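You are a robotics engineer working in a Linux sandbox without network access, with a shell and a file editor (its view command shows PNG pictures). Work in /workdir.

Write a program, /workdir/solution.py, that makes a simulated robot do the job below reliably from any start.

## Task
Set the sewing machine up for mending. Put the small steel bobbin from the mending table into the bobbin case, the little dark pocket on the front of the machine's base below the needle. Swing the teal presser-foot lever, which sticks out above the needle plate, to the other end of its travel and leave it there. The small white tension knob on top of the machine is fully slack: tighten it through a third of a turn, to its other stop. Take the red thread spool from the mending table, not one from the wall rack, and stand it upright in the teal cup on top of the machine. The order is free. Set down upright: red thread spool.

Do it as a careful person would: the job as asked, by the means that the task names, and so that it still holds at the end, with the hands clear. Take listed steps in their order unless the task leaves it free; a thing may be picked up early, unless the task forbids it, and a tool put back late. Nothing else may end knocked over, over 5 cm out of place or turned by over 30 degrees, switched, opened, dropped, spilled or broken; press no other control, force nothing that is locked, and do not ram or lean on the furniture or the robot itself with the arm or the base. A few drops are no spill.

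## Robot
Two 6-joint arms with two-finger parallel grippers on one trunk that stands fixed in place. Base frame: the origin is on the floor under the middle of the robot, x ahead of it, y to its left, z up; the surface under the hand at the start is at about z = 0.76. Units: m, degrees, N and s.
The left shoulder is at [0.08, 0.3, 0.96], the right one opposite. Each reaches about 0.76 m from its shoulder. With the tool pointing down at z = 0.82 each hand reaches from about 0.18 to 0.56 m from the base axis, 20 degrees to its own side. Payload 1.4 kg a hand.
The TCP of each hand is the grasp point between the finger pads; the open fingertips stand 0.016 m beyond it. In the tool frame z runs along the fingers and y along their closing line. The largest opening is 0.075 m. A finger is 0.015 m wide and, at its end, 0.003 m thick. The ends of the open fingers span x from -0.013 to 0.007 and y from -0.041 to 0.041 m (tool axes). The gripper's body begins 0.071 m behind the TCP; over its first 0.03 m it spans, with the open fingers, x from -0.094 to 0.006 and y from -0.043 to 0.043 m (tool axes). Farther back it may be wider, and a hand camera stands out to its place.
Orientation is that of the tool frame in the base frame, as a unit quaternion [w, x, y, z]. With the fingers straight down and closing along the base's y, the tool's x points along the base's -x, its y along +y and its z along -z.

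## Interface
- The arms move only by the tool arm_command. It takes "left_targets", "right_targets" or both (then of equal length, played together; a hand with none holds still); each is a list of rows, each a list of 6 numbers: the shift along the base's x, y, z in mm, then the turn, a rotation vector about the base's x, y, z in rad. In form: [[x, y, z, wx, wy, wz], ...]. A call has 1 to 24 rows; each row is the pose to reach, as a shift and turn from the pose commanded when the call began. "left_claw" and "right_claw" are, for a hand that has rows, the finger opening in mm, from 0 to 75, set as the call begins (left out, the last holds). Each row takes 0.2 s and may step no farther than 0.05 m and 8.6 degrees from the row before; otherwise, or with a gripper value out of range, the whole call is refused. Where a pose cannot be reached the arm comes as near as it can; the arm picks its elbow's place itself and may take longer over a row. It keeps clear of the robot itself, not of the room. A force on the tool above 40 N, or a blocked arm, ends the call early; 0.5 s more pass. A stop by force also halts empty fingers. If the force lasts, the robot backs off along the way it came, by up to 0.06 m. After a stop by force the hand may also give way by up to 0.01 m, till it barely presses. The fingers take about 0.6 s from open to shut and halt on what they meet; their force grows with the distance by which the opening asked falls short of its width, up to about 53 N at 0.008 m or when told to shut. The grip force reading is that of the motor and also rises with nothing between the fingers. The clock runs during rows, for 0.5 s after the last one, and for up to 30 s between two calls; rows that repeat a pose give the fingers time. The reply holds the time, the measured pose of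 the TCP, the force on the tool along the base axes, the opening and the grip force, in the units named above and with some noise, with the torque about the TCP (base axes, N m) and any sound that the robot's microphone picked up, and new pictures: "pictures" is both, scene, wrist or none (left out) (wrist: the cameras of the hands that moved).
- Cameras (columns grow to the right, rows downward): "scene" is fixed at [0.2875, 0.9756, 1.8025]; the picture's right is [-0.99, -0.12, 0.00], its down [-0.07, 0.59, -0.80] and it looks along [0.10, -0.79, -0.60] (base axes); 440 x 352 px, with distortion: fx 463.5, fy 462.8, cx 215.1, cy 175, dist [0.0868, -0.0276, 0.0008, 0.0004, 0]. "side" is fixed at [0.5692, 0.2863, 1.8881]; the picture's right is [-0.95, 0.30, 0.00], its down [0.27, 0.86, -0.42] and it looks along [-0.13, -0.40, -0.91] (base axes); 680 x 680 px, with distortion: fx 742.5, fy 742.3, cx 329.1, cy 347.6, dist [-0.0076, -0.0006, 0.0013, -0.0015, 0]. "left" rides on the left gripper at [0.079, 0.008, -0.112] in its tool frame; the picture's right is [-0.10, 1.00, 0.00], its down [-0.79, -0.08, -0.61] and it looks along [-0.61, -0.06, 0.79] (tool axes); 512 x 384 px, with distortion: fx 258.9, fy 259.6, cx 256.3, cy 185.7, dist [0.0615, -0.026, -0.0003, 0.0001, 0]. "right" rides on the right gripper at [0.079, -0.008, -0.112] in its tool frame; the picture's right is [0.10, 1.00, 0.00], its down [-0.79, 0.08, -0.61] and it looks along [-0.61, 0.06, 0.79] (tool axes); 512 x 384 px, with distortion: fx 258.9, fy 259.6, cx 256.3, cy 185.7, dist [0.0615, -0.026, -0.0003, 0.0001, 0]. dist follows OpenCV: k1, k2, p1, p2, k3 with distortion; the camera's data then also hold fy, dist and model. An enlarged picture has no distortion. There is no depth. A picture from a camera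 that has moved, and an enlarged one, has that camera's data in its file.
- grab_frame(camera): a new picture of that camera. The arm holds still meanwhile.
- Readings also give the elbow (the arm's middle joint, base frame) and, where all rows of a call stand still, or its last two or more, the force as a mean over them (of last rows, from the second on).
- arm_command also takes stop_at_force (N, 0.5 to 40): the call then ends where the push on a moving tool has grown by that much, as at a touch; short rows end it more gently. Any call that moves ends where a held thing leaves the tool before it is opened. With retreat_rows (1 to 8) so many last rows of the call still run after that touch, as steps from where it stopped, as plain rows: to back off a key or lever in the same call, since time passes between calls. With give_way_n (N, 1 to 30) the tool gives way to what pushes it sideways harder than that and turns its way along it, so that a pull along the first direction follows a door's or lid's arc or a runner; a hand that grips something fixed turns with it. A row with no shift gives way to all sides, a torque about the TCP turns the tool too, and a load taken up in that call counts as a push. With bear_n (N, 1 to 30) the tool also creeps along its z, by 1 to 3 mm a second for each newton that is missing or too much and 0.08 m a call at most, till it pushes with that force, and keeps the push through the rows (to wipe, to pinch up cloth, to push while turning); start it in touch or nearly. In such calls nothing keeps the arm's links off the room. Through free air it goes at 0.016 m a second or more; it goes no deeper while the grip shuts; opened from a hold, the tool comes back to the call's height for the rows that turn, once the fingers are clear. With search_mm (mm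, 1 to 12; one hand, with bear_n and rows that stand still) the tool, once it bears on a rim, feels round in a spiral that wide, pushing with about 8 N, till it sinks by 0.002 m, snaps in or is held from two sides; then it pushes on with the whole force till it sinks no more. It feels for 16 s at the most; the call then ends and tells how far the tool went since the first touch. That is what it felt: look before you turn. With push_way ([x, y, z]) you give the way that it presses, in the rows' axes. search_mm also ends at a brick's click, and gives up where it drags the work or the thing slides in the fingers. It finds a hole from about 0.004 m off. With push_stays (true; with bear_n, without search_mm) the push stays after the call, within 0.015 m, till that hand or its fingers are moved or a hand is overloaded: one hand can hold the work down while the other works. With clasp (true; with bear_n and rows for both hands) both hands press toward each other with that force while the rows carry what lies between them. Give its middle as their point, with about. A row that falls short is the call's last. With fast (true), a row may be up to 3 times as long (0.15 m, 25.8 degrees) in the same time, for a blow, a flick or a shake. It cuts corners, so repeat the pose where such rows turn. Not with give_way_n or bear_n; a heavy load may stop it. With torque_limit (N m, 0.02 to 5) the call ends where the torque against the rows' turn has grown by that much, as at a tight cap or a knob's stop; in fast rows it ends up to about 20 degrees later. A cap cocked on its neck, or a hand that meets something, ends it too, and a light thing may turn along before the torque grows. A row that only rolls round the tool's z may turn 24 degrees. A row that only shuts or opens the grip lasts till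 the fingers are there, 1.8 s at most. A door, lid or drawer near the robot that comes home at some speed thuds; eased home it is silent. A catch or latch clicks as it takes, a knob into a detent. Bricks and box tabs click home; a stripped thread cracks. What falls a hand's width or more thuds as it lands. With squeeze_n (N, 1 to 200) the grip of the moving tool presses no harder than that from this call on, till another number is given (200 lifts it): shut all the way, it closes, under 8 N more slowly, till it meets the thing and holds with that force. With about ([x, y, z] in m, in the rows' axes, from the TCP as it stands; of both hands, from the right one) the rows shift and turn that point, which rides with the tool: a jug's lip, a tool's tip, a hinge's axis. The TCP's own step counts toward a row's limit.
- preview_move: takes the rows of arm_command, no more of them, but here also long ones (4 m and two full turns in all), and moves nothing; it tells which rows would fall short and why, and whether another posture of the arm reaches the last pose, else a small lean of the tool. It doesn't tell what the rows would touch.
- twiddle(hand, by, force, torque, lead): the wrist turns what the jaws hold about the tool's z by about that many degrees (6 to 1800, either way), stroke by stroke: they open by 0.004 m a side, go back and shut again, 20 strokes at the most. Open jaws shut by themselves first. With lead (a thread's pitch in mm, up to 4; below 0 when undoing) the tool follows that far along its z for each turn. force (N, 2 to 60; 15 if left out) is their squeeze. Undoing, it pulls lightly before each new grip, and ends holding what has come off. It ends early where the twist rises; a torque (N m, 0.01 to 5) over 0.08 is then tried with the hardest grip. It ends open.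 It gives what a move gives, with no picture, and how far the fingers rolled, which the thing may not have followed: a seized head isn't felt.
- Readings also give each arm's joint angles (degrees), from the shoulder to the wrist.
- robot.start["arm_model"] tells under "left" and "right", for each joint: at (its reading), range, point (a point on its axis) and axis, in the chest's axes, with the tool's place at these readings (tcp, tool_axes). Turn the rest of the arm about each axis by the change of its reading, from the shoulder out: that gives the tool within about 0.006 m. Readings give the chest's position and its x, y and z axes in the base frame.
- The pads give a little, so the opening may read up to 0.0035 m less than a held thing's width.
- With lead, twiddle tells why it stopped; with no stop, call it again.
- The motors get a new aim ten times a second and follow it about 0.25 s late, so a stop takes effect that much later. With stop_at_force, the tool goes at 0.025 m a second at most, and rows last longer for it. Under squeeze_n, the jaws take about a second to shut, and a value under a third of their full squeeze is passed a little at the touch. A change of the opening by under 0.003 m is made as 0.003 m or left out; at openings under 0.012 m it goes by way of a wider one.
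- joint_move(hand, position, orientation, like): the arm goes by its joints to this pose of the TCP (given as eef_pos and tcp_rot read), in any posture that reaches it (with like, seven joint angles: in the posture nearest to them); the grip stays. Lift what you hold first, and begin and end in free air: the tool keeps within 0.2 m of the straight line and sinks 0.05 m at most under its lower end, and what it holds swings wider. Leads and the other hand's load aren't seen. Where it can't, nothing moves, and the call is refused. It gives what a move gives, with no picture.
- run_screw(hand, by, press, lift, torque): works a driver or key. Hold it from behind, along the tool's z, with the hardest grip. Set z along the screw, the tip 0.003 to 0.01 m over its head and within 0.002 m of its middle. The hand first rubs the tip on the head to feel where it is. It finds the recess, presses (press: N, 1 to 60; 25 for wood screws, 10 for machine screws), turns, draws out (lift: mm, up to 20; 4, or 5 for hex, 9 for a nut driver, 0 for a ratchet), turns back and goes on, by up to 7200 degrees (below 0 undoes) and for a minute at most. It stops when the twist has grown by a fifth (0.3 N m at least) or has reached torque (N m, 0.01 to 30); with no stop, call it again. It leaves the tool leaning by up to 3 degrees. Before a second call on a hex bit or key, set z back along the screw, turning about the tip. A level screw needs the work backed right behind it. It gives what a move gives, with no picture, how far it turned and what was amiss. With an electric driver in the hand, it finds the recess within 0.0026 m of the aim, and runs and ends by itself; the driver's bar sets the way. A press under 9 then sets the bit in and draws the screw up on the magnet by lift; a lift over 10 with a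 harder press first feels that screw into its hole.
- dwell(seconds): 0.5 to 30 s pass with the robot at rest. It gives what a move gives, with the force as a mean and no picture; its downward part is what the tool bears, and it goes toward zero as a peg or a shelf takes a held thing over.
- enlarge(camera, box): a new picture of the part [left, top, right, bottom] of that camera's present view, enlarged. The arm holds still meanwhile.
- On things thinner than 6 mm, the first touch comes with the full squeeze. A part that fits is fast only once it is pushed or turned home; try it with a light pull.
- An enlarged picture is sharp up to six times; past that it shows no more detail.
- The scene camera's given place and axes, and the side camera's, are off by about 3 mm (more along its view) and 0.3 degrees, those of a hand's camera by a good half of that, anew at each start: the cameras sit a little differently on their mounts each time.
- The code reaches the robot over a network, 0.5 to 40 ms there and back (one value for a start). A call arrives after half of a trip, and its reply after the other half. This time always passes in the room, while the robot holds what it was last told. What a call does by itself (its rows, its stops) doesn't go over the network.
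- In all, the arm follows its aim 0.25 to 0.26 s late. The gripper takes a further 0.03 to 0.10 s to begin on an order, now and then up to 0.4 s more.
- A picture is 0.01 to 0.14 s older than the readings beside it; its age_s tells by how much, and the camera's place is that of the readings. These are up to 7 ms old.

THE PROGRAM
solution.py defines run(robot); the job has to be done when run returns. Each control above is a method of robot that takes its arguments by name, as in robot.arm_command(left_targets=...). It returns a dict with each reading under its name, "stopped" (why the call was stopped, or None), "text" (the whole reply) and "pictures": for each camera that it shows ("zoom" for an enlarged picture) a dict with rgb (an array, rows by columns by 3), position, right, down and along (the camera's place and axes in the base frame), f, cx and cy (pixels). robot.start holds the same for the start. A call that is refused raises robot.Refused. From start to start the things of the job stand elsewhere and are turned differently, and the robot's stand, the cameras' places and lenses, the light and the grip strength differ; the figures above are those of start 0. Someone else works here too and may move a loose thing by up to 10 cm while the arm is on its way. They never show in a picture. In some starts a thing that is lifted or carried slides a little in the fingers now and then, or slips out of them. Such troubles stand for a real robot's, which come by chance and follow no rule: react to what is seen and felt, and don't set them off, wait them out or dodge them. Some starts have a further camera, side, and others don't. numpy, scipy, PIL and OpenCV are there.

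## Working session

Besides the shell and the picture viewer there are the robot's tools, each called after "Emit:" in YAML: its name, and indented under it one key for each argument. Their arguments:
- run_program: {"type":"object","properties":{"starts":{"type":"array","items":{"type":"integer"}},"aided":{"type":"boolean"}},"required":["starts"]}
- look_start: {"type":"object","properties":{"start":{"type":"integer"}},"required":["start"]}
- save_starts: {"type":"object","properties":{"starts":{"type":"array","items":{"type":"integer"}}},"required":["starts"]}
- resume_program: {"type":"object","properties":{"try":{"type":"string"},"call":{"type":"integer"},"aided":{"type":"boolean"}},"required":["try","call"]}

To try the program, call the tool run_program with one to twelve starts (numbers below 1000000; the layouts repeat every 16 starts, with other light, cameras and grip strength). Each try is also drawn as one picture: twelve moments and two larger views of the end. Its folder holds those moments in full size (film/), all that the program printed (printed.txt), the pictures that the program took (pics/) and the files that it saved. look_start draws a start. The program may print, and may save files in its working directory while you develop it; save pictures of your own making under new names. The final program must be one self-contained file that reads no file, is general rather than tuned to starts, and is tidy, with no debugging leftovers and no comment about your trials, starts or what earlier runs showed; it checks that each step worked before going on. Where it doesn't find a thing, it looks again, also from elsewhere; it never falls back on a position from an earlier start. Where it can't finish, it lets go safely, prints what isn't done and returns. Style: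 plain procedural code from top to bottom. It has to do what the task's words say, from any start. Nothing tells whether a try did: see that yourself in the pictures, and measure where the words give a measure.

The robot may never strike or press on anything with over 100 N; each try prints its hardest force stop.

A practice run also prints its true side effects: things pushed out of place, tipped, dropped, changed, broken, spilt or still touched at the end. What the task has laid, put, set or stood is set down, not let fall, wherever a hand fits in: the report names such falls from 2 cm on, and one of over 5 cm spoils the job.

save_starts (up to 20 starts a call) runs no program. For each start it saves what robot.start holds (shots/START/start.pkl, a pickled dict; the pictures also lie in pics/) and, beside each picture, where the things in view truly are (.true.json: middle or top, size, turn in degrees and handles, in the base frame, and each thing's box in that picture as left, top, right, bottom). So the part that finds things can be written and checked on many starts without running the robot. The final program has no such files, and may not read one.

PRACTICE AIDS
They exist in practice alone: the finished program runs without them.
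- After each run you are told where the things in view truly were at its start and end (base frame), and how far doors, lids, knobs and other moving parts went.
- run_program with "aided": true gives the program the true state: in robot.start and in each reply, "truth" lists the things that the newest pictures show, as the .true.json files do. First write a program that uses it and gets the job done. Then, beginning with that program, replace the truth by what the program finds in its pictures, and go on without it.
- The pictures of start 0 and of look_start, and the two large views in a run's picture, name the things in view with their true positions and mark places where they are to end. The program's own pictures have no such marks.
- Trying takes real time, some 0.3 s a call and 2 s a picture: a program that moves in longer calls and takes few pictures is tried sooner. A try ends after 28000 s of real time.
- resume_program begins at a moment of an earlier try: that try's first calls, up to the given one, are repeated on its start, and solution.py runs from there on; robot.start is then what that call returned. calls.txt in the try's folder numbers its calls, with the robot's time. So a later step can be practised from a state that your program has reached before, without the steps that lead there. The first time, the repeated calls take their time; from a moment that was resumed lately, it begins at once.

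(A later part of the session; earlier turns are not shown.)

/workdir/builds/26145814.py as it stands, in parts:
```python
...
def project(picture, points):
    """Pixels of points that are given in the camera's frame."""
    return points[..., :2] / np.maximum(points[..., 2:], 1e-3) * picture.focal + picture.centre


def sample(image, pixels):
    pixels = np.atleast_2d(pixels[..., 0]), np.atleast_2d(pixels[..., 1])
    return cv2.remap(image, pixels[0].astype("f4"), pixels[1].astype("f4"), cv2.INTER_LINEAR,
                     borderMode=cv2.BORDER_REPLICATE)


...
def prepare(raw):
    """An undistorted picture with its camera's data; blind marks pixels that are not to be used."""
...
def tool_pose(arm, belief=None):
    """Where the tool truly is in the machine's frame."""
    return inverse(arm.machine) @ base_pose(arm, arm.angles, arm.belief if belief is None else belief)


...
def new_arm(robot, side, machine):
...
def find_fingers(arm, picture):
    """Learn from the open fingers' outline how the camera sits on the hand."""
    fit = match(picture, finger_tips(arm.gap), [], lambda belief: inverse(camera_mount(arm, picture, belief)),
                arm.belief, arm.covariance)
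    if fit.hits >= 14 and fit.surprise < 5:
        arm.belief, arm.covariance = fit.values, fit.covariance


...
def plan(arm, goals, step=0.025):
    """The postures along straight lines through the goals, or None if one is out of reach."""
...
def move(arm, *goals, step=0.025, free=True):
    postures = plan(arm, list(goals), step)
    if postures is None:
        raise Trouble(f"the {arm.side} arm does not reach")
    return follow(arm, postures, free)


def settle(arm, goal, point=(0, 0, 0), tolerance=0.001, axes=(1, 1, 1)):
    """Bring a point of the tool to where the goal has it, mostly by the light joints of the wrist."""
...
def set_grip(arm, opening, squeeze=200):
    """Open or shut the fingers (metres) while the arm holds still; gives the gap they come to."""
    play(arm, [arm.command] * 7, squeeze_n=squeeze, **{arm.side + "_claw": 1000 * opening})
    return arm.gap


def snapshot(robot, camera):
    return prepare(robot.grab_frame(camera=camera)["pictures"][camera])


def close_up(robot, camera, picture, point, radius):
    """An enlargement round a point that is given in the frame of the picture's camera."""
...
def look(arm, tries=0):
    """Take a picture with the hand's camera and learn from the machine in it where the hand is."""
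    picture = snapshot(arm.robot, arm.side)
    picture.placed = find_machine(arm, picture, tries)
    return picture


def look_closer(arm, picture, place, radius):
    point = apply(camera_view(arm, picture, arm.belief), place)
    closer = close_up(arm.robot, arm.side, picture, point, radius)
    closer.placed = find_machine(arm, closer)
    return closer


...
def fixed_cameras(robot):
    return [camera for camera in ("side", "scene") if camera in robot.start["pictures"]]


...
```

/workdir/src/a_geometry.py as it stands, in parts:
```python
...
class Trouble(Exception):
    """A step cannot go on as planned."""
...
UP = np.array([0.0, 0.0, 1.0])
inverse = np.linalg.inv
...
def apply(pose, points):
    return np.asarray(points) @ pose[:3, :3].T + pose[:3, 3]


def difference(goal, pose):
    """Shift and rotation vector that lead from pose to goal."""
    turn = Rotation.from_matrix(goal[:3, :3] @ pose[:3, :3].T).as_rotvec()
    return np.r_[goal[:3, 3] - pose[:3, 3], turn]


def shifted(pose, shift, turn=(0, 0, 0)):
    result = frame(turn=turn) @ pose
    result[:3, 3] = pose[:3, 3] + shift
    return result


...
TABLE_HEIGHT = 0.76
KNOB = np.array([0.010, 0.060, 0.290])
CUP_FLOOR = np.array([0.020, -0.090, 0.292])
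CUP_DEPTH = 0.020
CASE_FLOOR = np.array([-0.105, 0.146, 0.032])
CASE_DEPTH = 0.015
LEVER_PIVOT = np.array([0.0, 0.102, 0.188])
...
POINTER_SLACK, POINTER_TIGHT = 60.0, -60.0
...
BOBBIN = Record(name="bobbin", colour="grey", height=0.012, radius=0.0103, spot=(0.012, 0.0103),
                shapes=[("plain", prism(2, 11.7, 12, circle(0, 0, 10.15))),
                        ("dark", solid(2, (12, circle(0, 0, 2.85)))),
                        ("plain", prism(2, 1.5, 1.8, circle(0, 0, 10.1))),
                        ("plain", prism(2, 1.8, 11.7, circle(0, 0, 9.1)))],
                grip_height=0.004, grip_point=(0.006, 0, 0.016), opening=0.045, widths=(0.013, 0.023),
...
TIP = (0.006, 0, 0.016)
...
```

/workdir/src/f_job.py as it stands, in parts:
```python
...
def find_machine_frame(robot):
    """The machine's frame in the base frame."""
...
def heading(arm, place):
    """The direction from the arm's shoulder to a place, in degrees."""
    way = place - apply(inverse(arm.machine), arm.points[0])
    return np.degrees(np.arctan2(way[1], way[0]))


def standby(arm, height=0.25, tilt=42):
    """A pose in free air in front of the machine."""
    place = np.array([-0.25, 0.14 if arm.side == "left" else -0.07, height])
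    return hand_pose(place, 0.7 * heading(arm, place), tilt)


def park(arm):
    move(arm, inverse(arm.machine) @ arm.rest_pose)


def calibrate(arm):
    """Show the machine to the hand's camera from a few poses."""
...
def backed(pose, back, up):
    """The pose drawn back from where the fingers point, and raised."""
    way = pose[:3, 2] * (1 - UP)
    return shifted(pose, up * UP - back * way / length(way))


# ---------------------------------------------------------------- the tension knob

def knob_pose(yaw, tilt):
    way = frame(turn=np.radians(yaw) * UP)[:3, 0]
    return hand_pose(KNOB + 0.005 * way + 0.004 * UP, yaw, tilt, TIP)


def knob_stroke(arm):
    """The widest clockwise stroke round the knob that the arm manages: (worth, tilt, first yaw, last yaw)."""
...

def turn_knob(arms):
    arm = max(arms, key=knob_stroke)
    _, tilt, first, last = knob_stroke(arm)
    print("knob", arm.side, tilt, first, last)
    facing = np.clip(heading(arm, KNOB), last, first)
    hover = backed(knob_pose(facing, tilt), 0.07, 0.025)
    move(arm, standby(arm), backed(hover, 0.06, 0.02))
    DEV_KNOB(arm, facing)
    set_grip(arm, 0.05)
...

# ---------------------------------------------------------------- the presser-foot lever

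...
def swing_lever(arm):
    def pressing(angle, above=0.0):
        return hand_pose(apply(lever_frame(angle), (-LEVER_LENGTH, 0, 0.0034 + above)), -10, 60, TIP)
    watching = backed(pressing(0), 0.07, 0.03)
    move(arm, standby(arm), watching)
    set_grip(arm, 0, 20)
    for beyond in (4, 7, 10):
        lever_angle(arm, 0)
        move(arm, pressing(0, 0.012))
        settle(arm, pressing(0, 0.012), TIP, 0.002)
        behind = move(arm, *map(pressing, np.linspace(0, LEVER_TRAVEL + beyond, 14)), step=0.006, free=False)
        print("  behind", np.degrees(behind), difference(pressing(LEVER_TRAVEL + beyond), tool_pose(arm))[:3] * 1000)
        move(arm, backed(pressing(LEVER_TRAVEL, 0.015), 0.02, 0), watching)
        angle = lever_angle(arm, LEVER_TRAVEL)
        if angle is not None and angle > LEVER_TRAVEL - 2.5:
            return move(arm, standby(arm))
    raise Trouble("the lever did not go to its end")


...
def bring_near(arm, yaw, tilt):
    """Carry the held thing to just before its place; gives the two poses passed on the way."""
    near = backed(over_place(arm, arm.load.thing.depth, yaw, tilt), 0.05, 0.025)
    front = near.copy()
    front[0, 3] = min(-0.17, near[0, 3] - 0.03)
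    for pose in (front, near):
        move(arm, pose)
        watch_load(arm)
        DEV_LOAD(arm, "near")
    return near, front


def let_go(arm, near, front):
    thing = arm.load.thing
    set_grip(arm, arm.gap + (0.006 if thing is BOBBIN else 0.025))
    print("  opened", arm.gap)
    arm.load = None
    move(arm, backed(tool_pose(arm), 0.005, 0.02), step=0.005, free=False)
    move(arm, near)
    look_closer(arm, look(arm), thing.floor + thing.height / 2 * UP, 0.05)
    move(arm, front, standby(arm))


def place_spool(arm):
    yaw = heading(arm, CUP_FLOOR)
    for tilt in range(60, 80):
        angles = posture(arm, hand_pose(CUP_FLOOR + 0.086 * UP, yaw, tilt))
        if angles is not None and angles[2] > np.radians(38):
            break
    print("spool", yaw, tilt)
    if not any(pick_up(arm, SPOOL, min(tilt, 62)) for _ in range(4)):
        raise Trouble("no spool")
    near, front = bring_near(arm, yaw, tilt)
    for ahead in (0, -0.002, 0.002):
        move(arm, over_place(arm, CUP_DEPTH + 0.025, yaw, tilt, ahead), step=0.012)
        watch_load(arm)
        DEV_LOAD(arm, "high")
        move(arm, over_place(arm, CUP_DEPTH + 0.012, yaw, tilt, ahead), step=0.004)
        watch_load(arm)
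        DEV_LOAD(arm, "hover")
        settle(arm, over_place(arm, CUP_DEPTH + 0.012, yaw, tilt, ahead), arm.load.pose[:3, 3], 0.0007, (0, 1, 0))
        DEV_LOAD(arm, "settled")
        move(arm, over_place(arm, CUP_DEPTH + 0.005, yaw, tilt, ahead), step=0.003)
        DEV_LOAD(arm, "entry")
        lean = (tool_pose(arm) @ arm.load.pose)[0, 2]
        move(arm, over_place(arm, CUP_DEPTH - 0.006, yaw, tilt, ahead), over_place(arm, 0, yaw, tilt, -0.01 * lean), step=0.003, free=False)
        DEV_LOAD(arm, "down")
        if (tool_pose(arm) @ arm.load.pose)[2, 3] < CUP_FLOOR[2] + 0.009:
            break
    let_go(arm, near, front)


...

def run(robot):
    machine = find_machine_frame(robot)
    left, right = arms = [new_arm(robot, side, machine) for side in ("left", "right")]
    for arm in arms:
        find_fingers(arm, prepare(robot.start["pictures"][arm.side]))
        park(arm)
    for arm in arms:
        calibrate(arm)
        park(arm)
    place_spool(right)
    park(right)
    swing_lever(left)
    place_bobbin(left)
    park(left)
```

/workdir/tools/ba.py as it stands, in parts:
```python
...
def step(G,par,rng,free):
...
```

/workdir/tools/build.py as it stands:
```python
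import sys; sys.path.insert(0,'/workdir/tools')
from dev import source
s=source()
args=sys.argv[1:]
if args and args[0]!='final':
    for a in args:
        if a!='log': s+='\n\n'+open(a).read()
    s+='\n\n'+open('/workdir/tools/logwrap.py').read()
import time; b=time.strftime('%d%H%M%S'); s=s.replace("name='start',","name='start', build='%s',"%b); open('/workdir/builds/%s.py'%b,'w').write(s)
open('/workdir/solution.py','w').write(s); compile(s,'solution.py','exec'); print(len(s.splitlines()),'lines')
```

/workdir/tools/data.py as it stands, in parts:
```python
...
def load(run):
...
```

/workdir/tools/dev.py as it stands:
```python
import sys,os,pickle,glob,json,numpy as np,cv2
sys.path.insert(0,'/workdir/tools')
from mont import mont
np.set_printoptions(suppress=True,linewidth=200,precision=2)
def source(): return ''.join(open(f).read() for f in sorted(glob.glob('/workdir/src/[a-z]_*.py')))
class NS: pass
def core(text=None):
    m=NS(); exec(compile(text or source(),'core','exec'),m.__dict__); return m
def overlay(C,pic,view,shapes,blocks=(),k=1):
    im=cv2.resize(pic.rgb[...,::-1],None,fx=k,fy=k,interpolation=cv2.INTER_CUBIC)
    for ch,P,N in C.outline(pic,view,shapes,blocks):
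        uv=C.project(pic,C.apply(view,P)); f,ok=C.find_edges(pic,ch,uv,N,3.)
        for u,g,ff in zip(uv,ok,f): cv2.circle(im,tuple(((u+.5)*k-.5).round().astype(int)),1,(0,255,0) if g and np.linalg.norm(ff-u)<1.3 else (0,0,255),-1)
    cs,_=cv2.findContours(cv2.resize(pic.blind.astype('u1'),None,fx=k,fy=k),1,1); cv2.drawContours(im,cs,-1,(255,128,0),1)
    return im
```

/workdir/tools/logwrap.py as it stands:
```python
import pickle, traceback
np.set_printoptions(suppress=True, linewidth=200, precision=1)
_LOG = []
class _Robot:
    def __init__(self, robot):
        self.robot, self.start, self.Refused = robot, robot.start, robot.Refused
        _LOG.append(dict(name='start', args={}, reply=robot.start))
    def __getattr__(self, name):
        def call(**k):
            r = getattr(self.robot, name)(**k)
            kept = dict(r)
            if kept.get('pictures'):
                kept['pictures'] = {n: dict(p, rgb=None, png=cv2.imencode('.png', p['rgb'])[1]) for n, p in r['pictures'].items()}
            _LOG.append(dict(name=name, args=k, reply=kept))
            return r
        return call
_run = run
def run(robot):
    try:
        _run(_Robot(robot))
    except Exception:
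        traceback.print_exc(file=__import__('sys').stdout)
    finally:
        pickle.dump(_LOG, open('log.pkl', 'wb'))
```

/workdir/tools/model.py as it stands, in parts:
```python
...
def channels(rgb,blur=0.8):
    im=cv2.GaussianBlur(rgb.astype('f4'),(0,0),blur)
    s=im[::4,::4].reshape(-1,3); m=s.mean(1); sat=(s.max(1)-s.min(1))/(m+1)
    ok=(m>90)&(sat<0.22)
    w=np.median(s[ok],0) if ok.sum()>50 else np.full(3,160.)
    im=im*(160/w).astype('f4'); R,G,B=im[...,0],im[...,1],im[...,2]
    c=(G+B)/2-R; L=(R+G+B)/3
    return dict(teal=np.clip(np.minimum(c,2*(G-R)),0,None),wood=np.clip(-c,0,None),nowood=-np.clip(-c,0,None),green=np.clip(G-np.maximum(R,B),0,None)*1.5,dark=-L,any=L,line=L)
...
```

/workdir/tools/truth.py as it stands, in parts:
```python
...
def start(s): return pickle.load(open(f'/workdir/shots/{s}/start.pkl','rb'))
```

View /workdir/tmp/m.png

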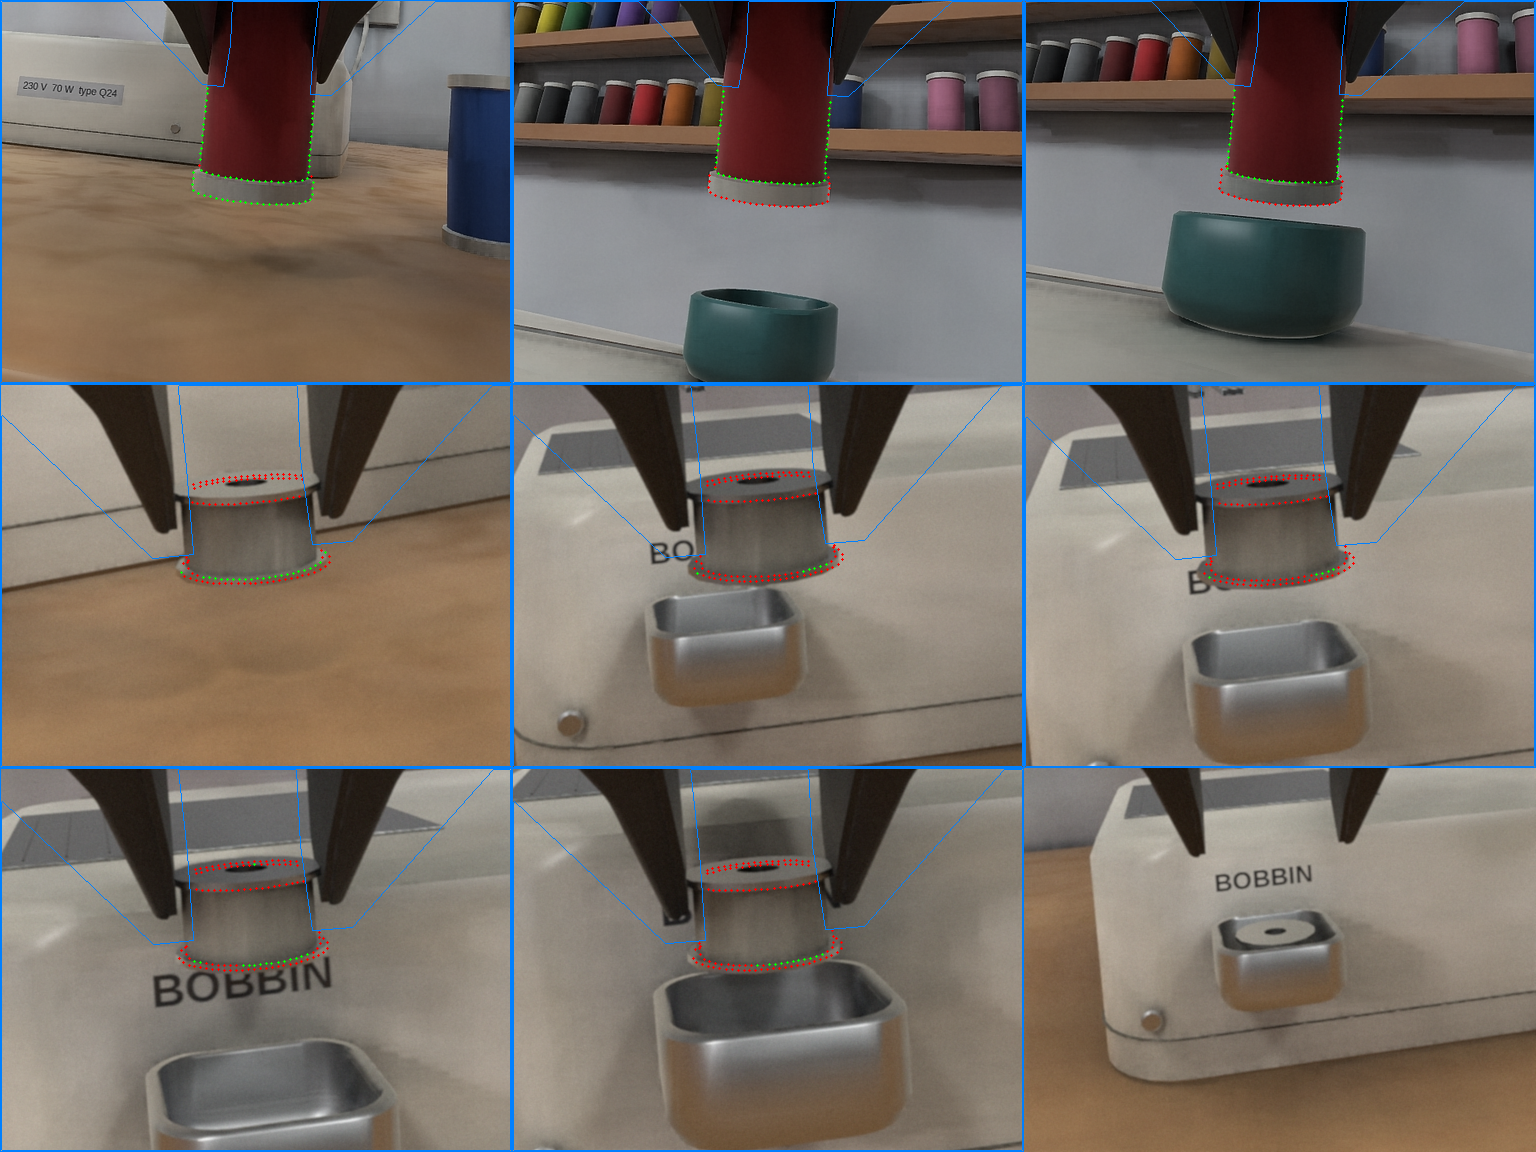

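```bash
cd /workdir && python3 - <<'EOF'
p='src/f_job.py'; s=open(p).read()
a=s.index('def turn_knob'); b=s.index('# ---------------------------------------------------------------- the presser-foot lever')
s=s[:a]+'''def pointer_angle(arm):
    """Which way the red mark on top of the knob lies, in degrees; None if no camera makes it out."""
    span = np.arange(-0.028, 0.028, 0.00025)
    grid = np.stack(np.meshgrid(span, span, [KNOB_HEIGHT]), -1)[:, :, 0] + KNOB
    for camera in fixed_cameras(arm.robot):
        picture = snapshot(arm.robot, camera)
        closer = close_up(arm.robot, camera, picture, apply(inverse(picture.pose) @ arm.machine, grid.mean((0, 1))), 0.04)
        red = sample(closer.channels["red"], project(closer, apply(inverse(closer.pose) @ arm.machine, grid))).ravel()
        if red.max() > 20:
            spread, axes = np.linalg.eigh(np.cov(grid[..., :2].reshape(-1, 2).T, aweights=(red - 0.4 * red.max()).clip(0)))
            print("  pointer", camera, red.max(), np.sqrt(spread) * 1000, (np.degrees(np.arctan2(axes[1, 1], axes[0, 1])) + 90) % 180 - 90)
            if 3 * spread[0] < spread[1] < 0.003 ** 2:
                return (np.degrees(np.arctan2(axes[1, 1], axes[0, 1])) + 90) % 180 - 90
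    return None


def turn_knob(arm):
    _, tilt, first, last = knob_stroke(arm)
    print("knob", arm.side, tilt, first, last)
    facing = np.clip(heading(arm, KNOB), last, first)
    hover = backed(knob_pose(facing, tilt), 0.07, 0.025)
    move(arm, standby(arm))
    set_grip(arm, 0.05)
    pointer = POINTER_SLACK
    for _ in range(7):
        move(arm, backed(hover, 0.06, 0.02))
        look(arm)
        move(arm, hover)
        look_closer(arm, look(arm), KNOB, 0.09)
        move(arm, backed(knob_pose(facing, tilt), 0.015, 0.02))
        move(arm, *[shifted(knob_pose(yaw, tilt), 0.02 * UP) for yaw in np.linspace(facing, first, 5)])
        look(arm)
        move(arm, knob_pose(first, tilt), step=0.005)
        settle(arm, knob_pose(first, tilt), TIP, 0.0015)
        print("  miss", difference(knob_pose(first, tilt), tool_pose(arm))[:3] * 1000)
        stroke = min(first - last, pointer - POINTER_TIGHT + 12) if 0.012 < set_grip(arm, 0, 10) < 0.032 else 0
        print("  gap", arm.gap, "stroke", stroke)
        move(arm, *[knob_pose(yaw, tilt) for yaw in np.linspace(first, first - stroke, 16)], free=False)
        set_grip(arm, 0.05)
        move(arm, shifted(knob_pose(first - stroke, tilt), 0.022 * UP), step=0.008)
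        move(arm, hover, backed(hover, 0.06, 0.02))
        expected, seen = pointer - 0.9 * stroke, pointer_angle(arm)
        pointer = expected if seen is None else seen
        if expected < POINTER_TIGHT - 3 and pointer < POINTER_TIGHT + 4:
            return
    raise Trouble("the knob did not come to its stop")


'''+s[b:]
s=s.replace("            return move(arm, standby(arm))\n","            return\n")
s=s.replace('''# ---------------------------------------------------------------- the tension knob
''','''def withdraw(arm):
    """Lift the hand clear of its work and bring it to the front of the machine."""
    for lift in (0.03, 0.02, 0.01):
        raised = shifted(tool_pose(arm), lift * UP)
        front = shifted(raised, (min(0, -0.2 - raised[0, 3]), 0, max(0, 0.1 - raised[2, 3])))
        if plan(arm, [raised, front, standby(arm)]) is not None:
            break
    move(arm, raised, step=0.008, free=False)
    move(arm, front, standby(arm))


# ---------------------------------------------------------------- the tension knob
''')
a=s.index('def let_go'); b=s.index('def place_spool')
s=s[:a]+'''def let_go(arm, near):
    thing = arm.load.thing
    set_grip(arm, arm.gap + (0.006 if thing is BOBBIN else 0.025))
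    print("  opened", arm.gap)
    arm.load = None
    move(arm, backed(tool_pose(arm), 0.005, 0.02), step=0.005, free=False)
    move(arm, near)
    look_closer(arm, look(arm), thing.floor + thing.height / 2 * UP, 0.05)


'''+s[b:]
s=s.replace("let_go(arm, near, front)","let_go(arm, near)").replace("near, front = bring_near","near = bring_near").replace("    return near, front\n","    return near\n")
a=s.index('def run(')
s=s[:a]+'''def attempt(name, step, arm):
    """Do a step, if need be more than once, and bring the arm back to rest."""
    for _ in range(3):
        try:
            step(arm)
            done = True
        except (Trouble, arm.robot.Refused) as trouble:
            print(f"Trouble with the {name}: {trouble}")
            done = False
        arm.load = None
        withdraw(arm)
        if done:
            break
    park(arm)


def run(robot):
    machine = find_machine_frame(robot)
    left, right = arms = [new_arm(robot, side, machine) for side in ("left", "right")]
    for arm in arms:
        find_fingers(arm, prepare(robot.start["pictures"][arm.side]))
        park(arm)
    for arm in arms:
        calibrate(arm)
        park(arm)
    attempt("tension knob", turn_knob, max(arms, key=knob_stroke))
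    attempt("red spool", place_spool, right)
    attempt("lever", swing_lever, left)
    attempt("bobbin", place_bobbin, left)
'''
open(p,'w').write(s)
p='src/a_geometry.py'; s=open(p).read()
s=s.replace("KNOB = np.array([0.010, 0.060, 0.290])\n","KNOB = np.array([0.010, 0.060, 0.290])\nKNOB_HEIGHT = 0.024\n")
s=s.replace("CUP_FLOOR = np.array([0.020, -0.090, 0.292])\nCUP_DEPTH = 0.020","CUP_FLOOR = np.array([0.020, -0.090, 0.294])\nCUP_DEPTH = 0.018")
s=s.replace("CASE_FLOOR = np.array([-0.105, 0.146, 0.032])\nCASE_DEPTH = 0.015","CASE_FLOOR = np.array([-0.105, 0.146, 0.034])\nCASE_DEPTH = 0.013")
open(p,'w').write(s)
p='src/f_job.py'; s=open(p).read()
s=s.replace("CUP_FLOOR + 0.086 * UP","CUP_FLOOR + 0.084 * UP")
open(p,'w').write(s)
p='tools/logwrap.py'; s=open(p).read()
s=s.replace("_LOG = []\n",'''_LOG = []
_print = print
def print(*a):
    with open('debug.txt', 'a') as f: _print(len(_LOG), *a, file=f)
    if str(a[0])[:7] in ('Trouble', 'Not don', 'Done'): _print(len(_LOG), *a)
''')
open(p,'w').write(s)
EOF
python3 tools/build.py log
```

```text
1095 lines
```

Emit:
run_program:
  starts: [15,5,3,8]
  aided: true

```text
start 15: the program ran to its end; ended at 342 s after 325 calls; force stops 0; side effects: none; picture: runs/013_start15/film.png
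truly, at the start (base frame, m): wound bobbin middle [0.544, -0.015, 0.766], turned -169.0 degrees; sewing machine bobbin case top [0.593, 0.046, 0.792], turned -90.0 degrees; sewing machine foot lever middle [0.639, 0.002, 0.948], turned to 0.0 degrees (shut 0.0, open 35.0); sewing machine tension dial middle [0.708, -0.04, 1.06], turned to 0.0 degrees (shut 0.0, open 120.0); red thread spool middle [0.497, -0.018, 0.787], turned -66.0 degrees; sewing machine spool cup top [0.718, -0.19, 1.052], turned -90.0 degrees; blue thread spool middle [0.498, -0.35, 0.787], turned 0.0 degrees; denim patch middle [0.497, 0.243, 0.761], its own corners [[0.538, 0.166, 0.761], [0.563, 0.292, 0.761], [0.458, 0.319, 0.761], [0.434, 0.193, 0.761]], 100% lying open; white thread spool middle [0.508, -0.39, 0.787], turned 0.0 degrees; sewing machine power switch middle [0.606, -0.25, 0.796], turned to -0.0 degrees (shut 0.0, open 20.0); sewing machine stitch dial middle [0.631, -0.225, 0.9], turned to 0.0 degrees (shut 0.0, open 120.0); bobbin winder button middle [0.61, -0.52, 0.797], slid to -0.0 (shut 0.0, open 0.003); bobbin winder spindle middle [0.65, -0.48, 0.8], turned to -0.0 degrees (shut 0.0, open 360.0); sewing machine hand wheel middle [0.708, -0.302, 1.0], turned to -0.0 degrees (shut 0.0, open 360.0); bobbin winder middle [0.638, -0.52, 0.788], turned -90.0 degrees; sewing machine middle [0.683, -0.1, 0.916], turned -90.0 degrees
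truly, at the end (base frame, m): wound bobbin middle [0.544, -0.015, 0.766], turned -169.0 degrees; sewing machine bobbin case top [0.593, 0.046, 0.792], turned -90.0 degrees; sewing machine foot lever middle [0.65, 0.002, 0.914], turned to 35.0 degrees (shut 0.0, open 35.0); sewing machine tension dial middle [0.708, -0.04, 1.06], turned to 120.0 degrees (shut 0.0, open 120.0); red thread spool middle [0.721, -0.19, 1.081], turned -69.0 degrees; sewing machine spool cup top [0.718, -0.19, 1.052], turned -90.0 degrees; blue thread spool middle [0.498, -0.35, 0.787], turned 0.0 degrees; white thread spool middle [0.508, -0.39, 0.787], turned 0.0 degrees; denim patch middle [0.497, 0.243, 0.761], its own corners [[0.538, 0.166, 0.761], [0.563, 0.292, 0.761], [0.458, 0.319, 0.761], [0.434, 0.193, 0.761]], 100% lying open; sewing machine stitch dial middle [0.631, -0.225, 0.9], turned to 0.0 degrees (shut 0.0, open 120.0); sewing machine power switch middle [0.606, -0.25, 0.796], turned to -0.0 degrees (shut 0.0, open 20.0); sewing machine hand wheel middle [0.708, -0.302, 1.0], turned to -0.0 degrees (shut 0.0, open 360.0); bobbin winder button middle [0.61, -0.52, 0.797], slid to -0.0 (shut 0.0, open 0.003); bobbin winder spindle middle [0.65, -0.48, 0.8], turned to -0.0 degrees (shut 0.0, open 360.0); sewing machine start button middle [0.654, 0.048, 0.94], slid to -0.0 (shut 0.0, open 0.003); sewing machine middle [0.683, -0.1, 0.916], turned -90.0 degrees
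truly, parts that move: sewing machine foot lever turns from 0 (shut) to 35 (open) degrees: 0 at the start, 0 to 35 on the way, 35 at the end; sewing machine tension dial turns from 0 (shut) to 120 (open) degrees: 0 at the start, 0 to 120 on the way, 120 at the end; sewing machine power switch turns from 0 (shut) to 20 (open) degrees: -0 at the start, -0 to -0 on the way, -0 at the end; sewing machine stitch dial turns from 0 (shut) to 120 (open) degrees: 0 at the start, 0 to 0 on the way, 0 at the end; bobbin winder button slides from 0 (shut) to 3 (open) mm: -0 at the start, -0 to -0 on the way, -0 at the end; bobbin winder spindle turns from 0 (shut) to 360 (open) degrees: -0 at the start, -0 to -0 on the way, -0 at the end; sewing machine hand wheel turns from 0 (shut) to 360 (open) degrees: -0 at the start, -0 to -0 on the way, -0 at the end; sewing machine start button slides from 0 (shut) to 3 (open) mm: -0 at the start, -0 to -0 on the way, -0 at the end
197 Trouble with the bobbin: no bobbin
263 Trouble with the bobbin: no bobbin
323 Trouble with the bobbin: no bobbin

start 5: the program ran to its end; ended at 217 s after 195 calls; force stops 0; side effects: none; picture: runs/013_start5/film.png
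truly, at the start (base frame, m): wound bobbin middle [0.367, 0.032, 0.766], turned -172.0 degrees; sewing machine bobbin case top [0.493, 0.096, 0.792], turned -90.0 degrees; sewing machine foot lever middle [0.539, 0.052, 0.948], turned to 0.0 degrees (shut 0.0, open 35.0); sewing machine tension dial middle [0.608, 0.01, 1.06], turned to 0.0 degrees (shut 0.0, open 120.0); red thread spool middle [0.295, -0.113, 0.787], turned -155.0 degrees; sewing machine spool cup top [0.618, -0.14, 1.052], turned -90.0 degrees; blue thread spool middle [0.398, -0.3, 0.787], turned 0.0 degrees; white thread spool middle [0.408, -0.34, 0.787], turned 0.0 degrees; denim patch middle [0.397, 0.293, 0.761], its own corners [[0.438, 0.216, 0.761], [0.463, 0.342, 0.761], [0.358, 0.369, 0.761], [0.334, 0.243, 0.761]], 100% lying open; sewing machine stitch dial middle [0.531, -0.175, 0.9], turned to 0.0 degrees (shut 0.0, open 120.0); bobbin winder button middle [0.51, -0.47, 0.797], slid to -0.0 (shut 0.0, open 0.003); bobbin winder middle [0.538, -0.47, 0.788], turned -90.0 degrees; sewing machine hand wheel middle [0.608, -0.252, 1.0], turned to -0.0 degrees (shut 0.0, open 360.0); sewing machine middle [0.583, -0.05, 0.916], turned -90.0 degrees; sewing machine needle bar middle [0.586, 0.096, 0.914], slid to -0.0 (shut 0.0, open 0.024); sewing machine presser foot middle [0.602, 0.096, 0.869], slid to 0.0 (shut 0.0, open 0.013)
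truly, at the end (base frame, m): wound bobbin middle [0.496, 0.093, 0.805], turned -119.0 degrees; sewing machine bobbin case top [0.493, 0.096, 0.792], turned -90.0 degrees; sewing machine foot lever middle [0.55, 0.052, 0.914], turned to 35.0 degrees (shut 0.0, open 35.0); sewing machine tension dial middle [0.608, 0.01, 1.06], turned to 120.0 degrees (shut 0.0, open 120.0); red thread spool middle [0.619, -0.139, 1.081], turned 126.0 degrees; sewing machine spool cup top [0.618, -0.14, 1.052], turned -90.0 degrees; blue thread spool middle [0.398, -0.3, 0.787], turned 0.0 degrees; white thread spool middle [0.408, -0.34, 0.787], turned 0.0 degrees; sewing machine stitch dial middle [0.531, -0.175, 0.9], turned to 0.0 degrees (shut 0.0, open 120.0); sewing machine hand wheel middle [0.608, -0.252, 1.0], turned to -0.0 degrees (shut 0.0, open 360.0); denim patch middle [0.397, 0.293, 0.761], its own corners [[0.438, 0.216, 0.761], [0.463, 0.342, 0.761], [0.358, 0.369, 0.761], [0.334, 0.243, 0.761]], 100% lying open; sewing machine power switch middle [0.506, -0.2, 0.796], turned to -0.0 degrees (shut 0.0, open 20.0); bobbin winder button middle [0.51, -0.47, 0.797], slid to -0.0 (shut 0.0, open 0.003); bobbin winder spindle middle [0.55, -0.43, 0.8], turned to -0.0 degrees (shut 0.0, open 360.0); bobbin winder middle [0.538, -0.47, 0.788], turned -90.0 degrees; sewing machine middle [0.583, -0.05, 0.916], turned -90.0 degrees
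truly, parts that move: sewing machine foot lever turns from 0 (shut) to 35 (open) degrees: 0 at the start, 0 to 35 on the way, 35 at the end; sewing machine tension dial turns from 0 (shut) to 120 (open) degrees: 0 at the start, 0 to 120 on the way, 120 at the end; sewing machine stitch dial turns from 0 (shut) to 120 (open) degrees: 0 at the start, 0 to 0 on the way, 0 at the end; bobbin winder button slides from 0 (shut) to 3 (open) mm: -0 at the start, -0 to -0 on the way, -0 at the end; sewing machine hand wheel turns from 0 (shut) to 360 (open) degrees: -0 at the start, -0 to -0 on the way, -0 at the end; sewing machine needle bar slides from 0 (shut) to 24 (open) mm: -0 at the start, -0 to -0 on the way, -0 at the end; sewing machine presser foot slides from 0 (shut) to 13 (open) mm: 0 at the start, 0 to 13 on the way, 13 at the end; sewing machine start button slides from 0 (shut) to 3 (open) mm: -0 at the start, -0 to -0 on the way, -0 at the end

start 3: the program ran to its end; ended at 118 s after 85 calls; force stops 0; side effects: spool red is still touched; picture: runs/013_start3/film.png
truly, at the start (base frame, m): wound bobbin middle [0.477, 0.093, 0.766], turned 56.0 degrees; sewing machine bobbin case top [0.543, 0.146, 0.792], turned -90.0 degrees; sewing machine foot lever middle [0.589, 0.102, 0.948], turned to 0.0 degrees (shut 0.0, open 35.0); sewing machine tension dial middle [0.658, 0.06, 1.06], turned to 0.0 degrees (shut 0.0, open 120.0); red thread spool middle [0.477, -0.134, 0.787], turned 63.0 degrees; sewing machine spool cup top [0.668, -0.09, 1.052], turned -90.0 degrees; white thread spool middle [0.458, -0.29, 0.787], turned 0.0 degrees; blue thread spool middle [0.448, -0.25, 0.787], turned 0.0 degrees; denim patch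 middle [0.447, 0.343, 0.761], its own corners [[0.488, 0.266, 0.761], [0.513, 0.392, 0.761], [0.408, 0.419, 0.761], [0.384, 0.293, 0.761]], 100% lying open; bobbin winder button middle [0.56, -0.42, 0.797], slid to -0.0 (shut 0.0, open 0.003); bobbin winder spindle middle [0.6, -0.38, 0.8], turned to -0.0 degrees (shut 0.0, open 360.0); sewing machine power switch middle [0.556, -0.15, 0.796], turned to -0.0 degrees (shut 0.0, open 20.0); bobbin winder middle [0.588, -0.42, 0.788], turned -90.0 degrees; sewing machine stitch dial middle [0.581, -0.125, 0.9], turned to 0.0 degrees (shut 0.0, open 120.0); sewing machine needle bar middle [0.636, 0.146, 0.914], slid to -0.0 (shut 0.0, open 0.024); sewing machine presser foot middle [0.652, 0.146, 0.869], slid to 0.0 (shut 0.0, open 0.013)
truly, at the end (base frame, m): wound bobbin middle [0.477, 0.093, 0.766], turned 56.0 degrees; sewing machine bobbin case top [0.543, 0.146, 0.792], turned -90.0 degrees; sewing machine foot lever middle [0.589, 0.102, 0.948], turned to 0.4 degrees (shut 0.0, open 35.0); sewing machine tension dial middle [0.658, 0.06, 1.06], turned to 120.0 degrees (shut 0.0, open 120.0); red thread spool middle [0.477, -0.133, 0.788], turned 64.0 degrees; sewing machine spool cup top [0.668, -0.09, 1.052], turned -90.0 degrees; sewing machine power switch middle [0.556, -0.15, 0.796], turned to -0.0 degrees (shut 0.0, open 20.0); blue thread spool middle [0.448, -0.25, 0.787], turned 0.0 degrees; sewing machine stitch dial middle [0.581, -0.125, 0.9], turned to 0.0 degrees (shut 0.0, open 120.0); white thread spool middle [0.458, -0.29, 0.787], turned 0.0 degrees; sewing machine middle [0.633, 0.0, 0.916], turned -90.0 degrees; denim patch middle [0.447, 0.343, 0.761], its own corners [[0.488, 0.266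, 0.761], [0.513, 0.392, 0.761], [0.408, 0.419, 0.761], [0.384, 0.293, 0.761]], 100% lying open; bobbin winder spindle middle [0.6, -0.38, 0.8], turned to -0.0 degrees (shut 0.0, open 360.0); sewing machine hand wheel middle [0.658, -0.202, 1.0], turned to -0.0 degrees (shut 0.0, open 360.0); sewing machine start button middle [0.604, 0.148, 0.94], slid to -0.0 (shut 0.0, open 0.003); bobbin winder button middle [0.56, -0.42, 0.797], slid to -0.0 (shut 0.0, open 0.003)
truly, parts that move: sewing machine foot lever turns from 0 (shut) to 35 (open) degrees: 0 at the start, 0 to 0.4 on the way, 0.4 at the end; sewing machine tension dial turns from 0 (shut) to 120 (open) degrees: 0 at the start, 0 to 120 on the way, 120 at the end; bobbin winder button slides from 0 (shut) to 3 (open) mm: -0 at the start, -0 to -0 on the way, -0 at the end; bobbin winder spindle turns from 0 (shut) to 360 (open) degrees: -0 at the start, -0 to -0 on the way, -0 at the end; sewing machine power switch turns from 0 (shut) to 20 (open) degrees: -0 at the start, -0 to -0 on the way, -0 at the end; sewing machine stitch dial turns from 0 (shut) to 120 (open) degrees: 0 at the start, 0 to 0 on the way, 0 at the end; sewing machine needle bar slides from 0 (shut) to 24 (open) mm: -0 at the start, -0 to -0 on the way, -0 at the end; sewing machine presser foot slides from 0 (shut) to 13 (open) mm: 0 at the start, 0 to 0.1 on the way, 0.1 at the end
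solution.py:953: RuntimeWarning: invalid value encountered in arccos
  "tilt", round(np.degrees(np.arccos(pose[2, 2]))), truth[name]["tilt"], "gap", arm.gap)
Traceback (most recent call last):
  File "solution.py", line 1091, in run
    _run(_Robot(robot))
    ~~~~^^^^^^^^^^^^^^^
  File "solution.py", line 1063, in run
    attempt("red spool", place_spool, right)
    ~~~~~~~^^^^^^^^^^^^^^^^^^^^^^^^^^^^^^^^^
  File "solution.py", line 1041, in attempt
    step(arm)
    ~~~~^^^^^
  File "solution.py", line 999, in place_spool
    if not any(pick_up(arm, SPOOL, min(tilt, 62)) for _ in range(4)):
           ~~~^^^^^^^^^^^^^^^^^^^^^^^^^^^^^^^^^^^^^^^^^^^^^^^^^^^^^^
  File "solution.py", line 999, in <genexpr>
    if not any(pick_up(arm, SPOOL, min(tilt, 62)) for _ in range(4)):
               ~~~~~~~^^^^^^^^^^^^^^^^^^^^^^^^^^^
  File "solution.py", line 936, in pick_up
    DEV_LOAD(arm, "gripped")
    ~~~~~~~~^^^^^^^^^^^^^^^^
  File "solution.py", line 953, in DEV_LOAD
    "tilt", round(np.degrees(np.arccos(pose[2, 2]))), truth[name]["tilt"], "gap", arm.gap)
            ~~~~~^^^^^^^^^^^^^^^^^^^^^^^^^^^^^^^^^^^
ValueError: cannot convert float NaN to integer

start 8: the program ran to its end; ended at 205 s after 177 calls; force stops 0; side effects: none; picture: runs/013_start8/film.png
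truly, at the start (base frame, m): wound bobbin middle [0.395, -0.038, 0.766], turned -174.0 degrees; sewing machine bobbin case top [0.493, 0.096, 0.792], turned -90.0 degrees; sewing machine foot lever middle [0.539, 0.052, 0.948], turned to 0.0 degrees (shut 0.0, open 35.0); sewing machine tension dial middle [0.608, 0.01, 1.06], turned to 0.0 degrees (shut 0.0, open 120.0); red thread spool middle [0.431, -0.202, 0.787], turned 71.0 degrees; sewing machine spool cup top [0.618, -0.14, 1.052], turned -90.0 degrees; blue thread spool middle [0.398, -0.3, 0.787], turned 0.0 degrees; white thread spool middle [0.408, -0.34, 0.787], turned 0.0 degrees; denim patch middle [0.397, 0.293, 0.761], its own corners [[0.438, 0.216, 0.761], [0.463, 0.342, 0.761], [0.358, 0.369, 0.761], [0.334, 0.243, 0.761]], 100% lying open; sewing machine power switch middle [0.506, -0.2, 0.796], turned to -0.0 degrees (shut 0.0, open 20.0); sewing machine stitch dial middle [0.531, -0.175, 0.9], turned to 0.0 degrees (shut 0.0, open 120.0); bobbin winder spindle middle [0.55, -0.43, 0.8], turned to -0.0 degrees (shut 0.0, open 360.0); bobbin winder button middle [0.51, -0.47, 0.797], slid to -0.0 (shut 0.0, open 0.003); sewing machine hand wheel middle [0.608, -0.252, 1.0], turned to -0.0 degrees (shut 0.0, open 360.0); bobbin winder middle [0.538, -0.47, 0.788], turned -90.0 degrees; sewing machine middle [0.583, -0.05, 0.916], turned -90.0 degrees
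truly, at the end (base frame, m): wound bobbin middle [0.496, 0.093, 0.805], turned -120.0 degrees; sewing machine bobbin case top [0.493, 0.096, 0.792], turned -90.0 degrees; sewing machine foot lever middle [0.55, 0.052, 0.914], turned to 35.0 degrees (shut 0.0, open 35.0); sewing machine tension dial middle [0.608, 0.01, 1.06], turned to 120.0 degrees (shut 0.0, open 120.0); red thread spool middle [0.619, -0.141, 1.081], turned 95.0 degrees; sewing machine spool cup top [0.618, -0.14, 1.052], turned -90.0 degrees; blue thread spool middle [0.398, -0.3, 0.787], turned 0.0 degrees; white thread spool middle [0.408, -0.34, 0.787], turned 0.0 degrees; sewing machine stitch dial middle [0.531, -0.175, 0.9], turned to 0.0 degrees (shut 0.0, open 120.0); sewing machine hand wheel middle [0.608, -0.252, 1.0], turned to -0.0 degrees (shut 0.0, open 360.0); sewing machine power switch middle [0.506, -0.2, 0.796], turned to -0.0 degrees (shut 0.0, open 20.0); denim patch middle [0.397, 0.293, 0.761], its own corners [[0.438, 0.216, 0.761], [0.463, 0.342, 0.761], [0.358, 0.369, 0.761], [0.334, 0.243, 0.761]], 100% lying open; bobbin winder button middle [0.51, -0.47, 0.797], slid to -0.0 (shut 0.0, open 0.003); bobbin winder spindle middle [0.55, -0.43, 0.8], turned to -0.0 degrees (shut 0.0, open 360.0); bobbin winder middle [0.538, -0.47, 0.788], turned -90.0 degrees; sewing machine middle [0.583, -0.05, 0.916], turned -90.0 degrees
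truly, parts that move: sewing machine foot lever turns from 0 (shut) to 35 (open) degrees: 0 at the start, 0 to 35 on the way, 35 at the end; sewing machine tension dial turns from 0 (shut) to 120 (open) degrees: 0 at the start, 0 to 120 on the way, 120 at the end; sewing machine power switch turns from 0 (shut) to 20 (open) degrees: -0 at the start, -0 to -0 on the way, -0 at the end; sewing machine stitch dial turns from 0 (shut) to 120 (open) degrees: 0 at the start, 0 to 0 on the way, 0 at the end; bobbin winder spindle turns from 0 (shut) to 360 (open) degrees: -0 at the start, -0 to -0 on the way, -0 at the end; bobbin winder button slides from 0 (shut) to 3 (open) mm: -0 at the start, -0 to -0 on the way, -0 at the end; sewing machine hand wheel turns from 0 (shut) to 360 (open) degrees: -0 at the start, -0 to -0 on the way, -0 at the end; sewing machine start button slides from 0 (shut) to 3 (open) mm: -0 at the start, -0 to -0 on the way, -0 at the end
```

```bash
cd /workdir && grep -v "load fit" runs/013_start5/debug.txt | cut -c1-150; echo; grep -v "load fit" runs/013_start8/debug.txt | tail -12 | cut -c1-150; echo;  grep -v "load fit" runs/013_start15/debug.txt | sed -n '1,45p' | cut -c1-150
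```

```text
14 knob right 84 45 -25
25   miss [ 0.3  0.4 -0.7]
26   gap 0.0238 stroke 70
32   pointer side 83.38981 [0.5 1.7] -10.525752808342986
42   miss [ 0.  -0.2  1.1]
43   gap 0.0235 stroke 61.474247191657014
49   pointer side 81.91014 [0.5 1.7] -60.457202425659574
52 spool 16.54860354335203 60
61   candidate side red spool [-298.  -74.    0.] [-302.8  -65.2    0. ] 110 0.72
62   yaw 38.808150603894994 (0.021, np.float64(0.026382228494584062), np.float64(-1.191849396105006))
65   track red spool [-302.8  -65.2] 0 0.0 0.0 False
75   candidate side red spool [-298.  -74.    0.] [-302.8  -65.2    0. ] 109 0.71
76   yaw 38.80971096861022 (np.float64(0.008496619514220538), np.float64(0.014496619514220538), np.float64(98.80971096861022))
79   track red spool [-301.5  -62. ] 87 0.93 0.5 True
82   track red spool [-301.6  -61.8] 145 0.88 1.9 True
85   track red spool [-301.8  -61.9] 135 0.83 2.9 True
87   settle 0.6127865476205188
88   gap 0.0278
89    gripped foot [-322.6   28.  -294. ] est-true [ 0.4  1.  -0.5] tilt 0 0 gap 0.0278
93    lifted foot [-322.6   28.8 -274.9] est-true [1.4 1.1 0.6] tilt 1 0 gap 0.0278
98    near foot [-185.6  -15.6   42.4] est-true [-1.1 -0.6 -1.1] tilt 1 1 gap 0.0278
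102    near foot [-47.9 -14.1  44.4] est-true [-1.3 -0.3 -0.1] tilt 1 0 gap 0.0273
106    high foot [-0.9 -1.2 40.4] est-true [ 0.1 -0.2 -0.1] tilt 0 1 gap 0.0273
110    hover foot [ 1.2 -3.1 21.9] est-true [-0.7  0.3  0.4] tilt 1 1 gap 0.0273
112    settled foot [ 1.9 -0.4 23.8] est-true [-1.2  0.7  0.3] tilt 0 1 gap 0.0273
114    entry foot [ 2.1  0.4 25.9] est-true [-0.5  0.4  0.4] tilt 1 0 gap 0.0273
116    down foot [-0.   2.4  1.1] est-true [-1.5  1.3  0.6] tilt 1 0 gap 0.0273
117   opened 0.0522
128   lever [ 0.9 -0.1 -0.4  0.1] 18 0.56
130   behind [-0.2  0.6  0.1 -0.  -0.  -0.1] [ 0.2  1.5 -5.6]
133   lever [34.2 -0.1  0.3 -0.4] 40 0.91
140   candidate left bobbin [-232.   84.    0.] [-230.2   82.6   -0. ] 68 0.64
142   yaw -39.914318127958545 (0.025, np.float64(0.0811137220991712), np.float64(-39.914318127958545))
145   track bobbin [-230.4   82.1] 113 0.66 0.2 True
148   track bobbin [-229.9   82.4] 121 0.69 1.0 True
151   track bobbin [-229.9   82.4] 94 0.62 1.0 True
157   settle 0.8535015309176188
158   gap 0.0171
159    gripped foot [-125.   -63.7  -34. ] est-true [ 0.   2.3 -1. ] tilt 0 1 gap 0.0171
163    lifted foot [-125.9  -61.8  -15.2] est-true [-0.8  2.1 -1.2] tilt 0 1 gap 0.0171
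168    near foot [-81.9   0.7  38.6] est-true [-3.9 -0.2 -1.4] tilt 0 1 gap 0.0171
172    near foot [-49.    4.2  39.6] est-true [-3.   0.2 -1.4] tilt 1 1 gap 0.0171
176    high foot [ 0.5  0.8 28.6] est-true [-2.5  0.8 -1.4] tilt 0 1 gap 0.0171
185   settle 0.0014037247253046968
186    hover foot [-1.1 -0.7 17.4] est-true [-3.1 -0.7 -0.6] tilt 1 1 gap 0.0171
188    down foot [ 0.4 -0.1 10.8] est-true [-2.6  1.8 -1.2] tilt 0 0 gap 0.0171
189   opened 0.0229

138   track bobbin [-201.8   11.8] 90 0.58 0.7 True
144   settle 0.6895348758813371
145   gap 0.0168
146    gripped foot [ -96.4 -133.9  -34. ] est-true [ 0.6  0.1 -0. ] tilt 0 0 gap 0.0168
150    lifted foot [ -98.9 -132.2  -18.2] est-true [-0.3  0.2 -1.2] tilt 9 1 gap 0.0168
155    near foot [-81.1   2.1  39. ] est-true [-2.3  0.  -1.1] tilt 8 0 gap 0.0168
159    near foot [-48.2   2.   40.6] est-true [-1.4 -0.1 -1.4] tilt 8 0 gap 0.0168
163    high foot [-0.4  1.5 29.1] est-true [-1.5 -0.6 -1. ] tilt 8 0 gap 0.0168
167   settle 0.0009226428206715509
168    hover foot [ 0.  -0.7 17.4] est-true [-2.1 -1.8 -0.6] tilt 8 0 gap 0.0168
170    down foot [-0.  -0.8 11.1] est-true [-2.2 -0.9 -1. ] tilt 8 0 gap 0.0168
171   opened 0.023

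14 knob right 84 45 -10
27   miss [-0.3  0.6  0.2]
28   gap 0.0237 stroke 55
34   pointer side 86.97349 [0.5 1.7] 3.065247109005611
43   miss [0.  0.1 0.1]
44   gap 0.0239 stroke 55
50   pointer side 86.27187 [0.5 1.6] -52.2325213308755
59   miss [-0.7  0.7  0.2]
60   gap 0.0237 stroke 19.7674786691245
66   pointer side 86.15987 [0.5 1.6] -59.88042919372606
69 spool 9.389698025856799 78
73   candidate right red spool [-210.   70.    0.] [-200.1   82.2   -0. ] 133 0.98
75   yaw 32.57876789226269 (0.0235, np.float64(0.025629794271634723), np.float64(17.57876789226269))
78   track red spool [-198.9   84.6] 62 0.69 0.8 True
81   track red spool [-199.4   83.8] 134 0.81 1.9 True
84   track red spool [-199.4   83.4] 114 0.72 3.7 True
85   settle 0.9927423107101407
86   gap 0.0288
87    gripped foot [-219.3  173.  -294. ] est-true [ 1.7  1.  -0.5] tilt 0 0 gap 0.0288
91    lifted foot [-219.3  172.  -277.1] est-true [ 1.8  1.  -0.6] tilt 0 0 gap 0.0288
96    near foot [-177.2   -5.2   46.3] est-true [-2.  -0.6 -1.4] tilt 17 16 gap 0.0288
100    near foot [-49.8  -8.1  40.9] est-true [-1.7 -0.3 -0.8] tilt 17 16 gap 0.0288
104    high foot [ 0.7  0.6 43.8] est-true [-1.6  0.2 -1. ] tilt 18 17 gap 0.0288
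108    hover foot [-0.7 -0.4 24.9] est-true [-2.3  0.4 -0.7] tilt 16 16 gap 0.0288
109    settled foot [-0.7 -0.4 24.9] est-true [-2.3  0.4 -0.7] tilt 16 16 gap 0.0288
111    entry foot [ 1.2 -0.9 23. ] est-true [-1.9 -0.1 -0.7] tilt 17 17 gap 0.0288
113    down foot [3.3 0.4 2.7] est-true [-0.9  0.3 -2.1] tilt 18 17 gap 0.0288
114   opened 0.0538
125   lever [ 1.  -0.  -0.3  0.2] 21 0.64
127   behind [-0.3  0.5 -0.2 -0.7 -0.5  0. ] [ 3.2  0.4 -2.3]
130   lever [34.   0.   0.2 -0.3] 39 0.87
137   candidate left bobbin [-156.   86.    0.] [-153.    85.3    0. ] 67 0.67
139   yaw -32.78102026177066 (0.021500000000000002, np.float64(0.02553633224765502), np.float64(2.2189797382293435))
142   track bobbin [-153.7   85.1] 116 0.65 0.2 True
145   track bobbin [-153.7   85.1] 105 0.58 1.4 True
148   track bobbin [-153.7   84.9] 45 0.29 0.3 True
153   candidate left bobbin [-156.   86.    0.] [-153.1   85.6   -0. ] 67 0.67
155   yaw -32.76250734064025 (0.021500000000000002, np.float64(0.02552548407526943), np.float64(2.237492659359752))
158   track bobbin [-153.1   84.9] 116 0.65 0.2 True
161   track bobbin [-153.2   84.8] 118 0.66 1.2 True
164   track bobbin [-153.2   84.7] 49 0.31 0.3 True
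169   candidate left bobbin [-158.   86.    0.] [-153.2   85.6   -0. ] 67 0.67
171   yaw -32.77359866964942 (0.021500000000000002, np.float64(0.025670933387238883), np.float64(2.2264013303505834))
174   track bobbin [-153.1   85. ] 117 0.66 0.2 True
177   track bobbin [-153.2   84.8] 114 0.64 1.3 True
```

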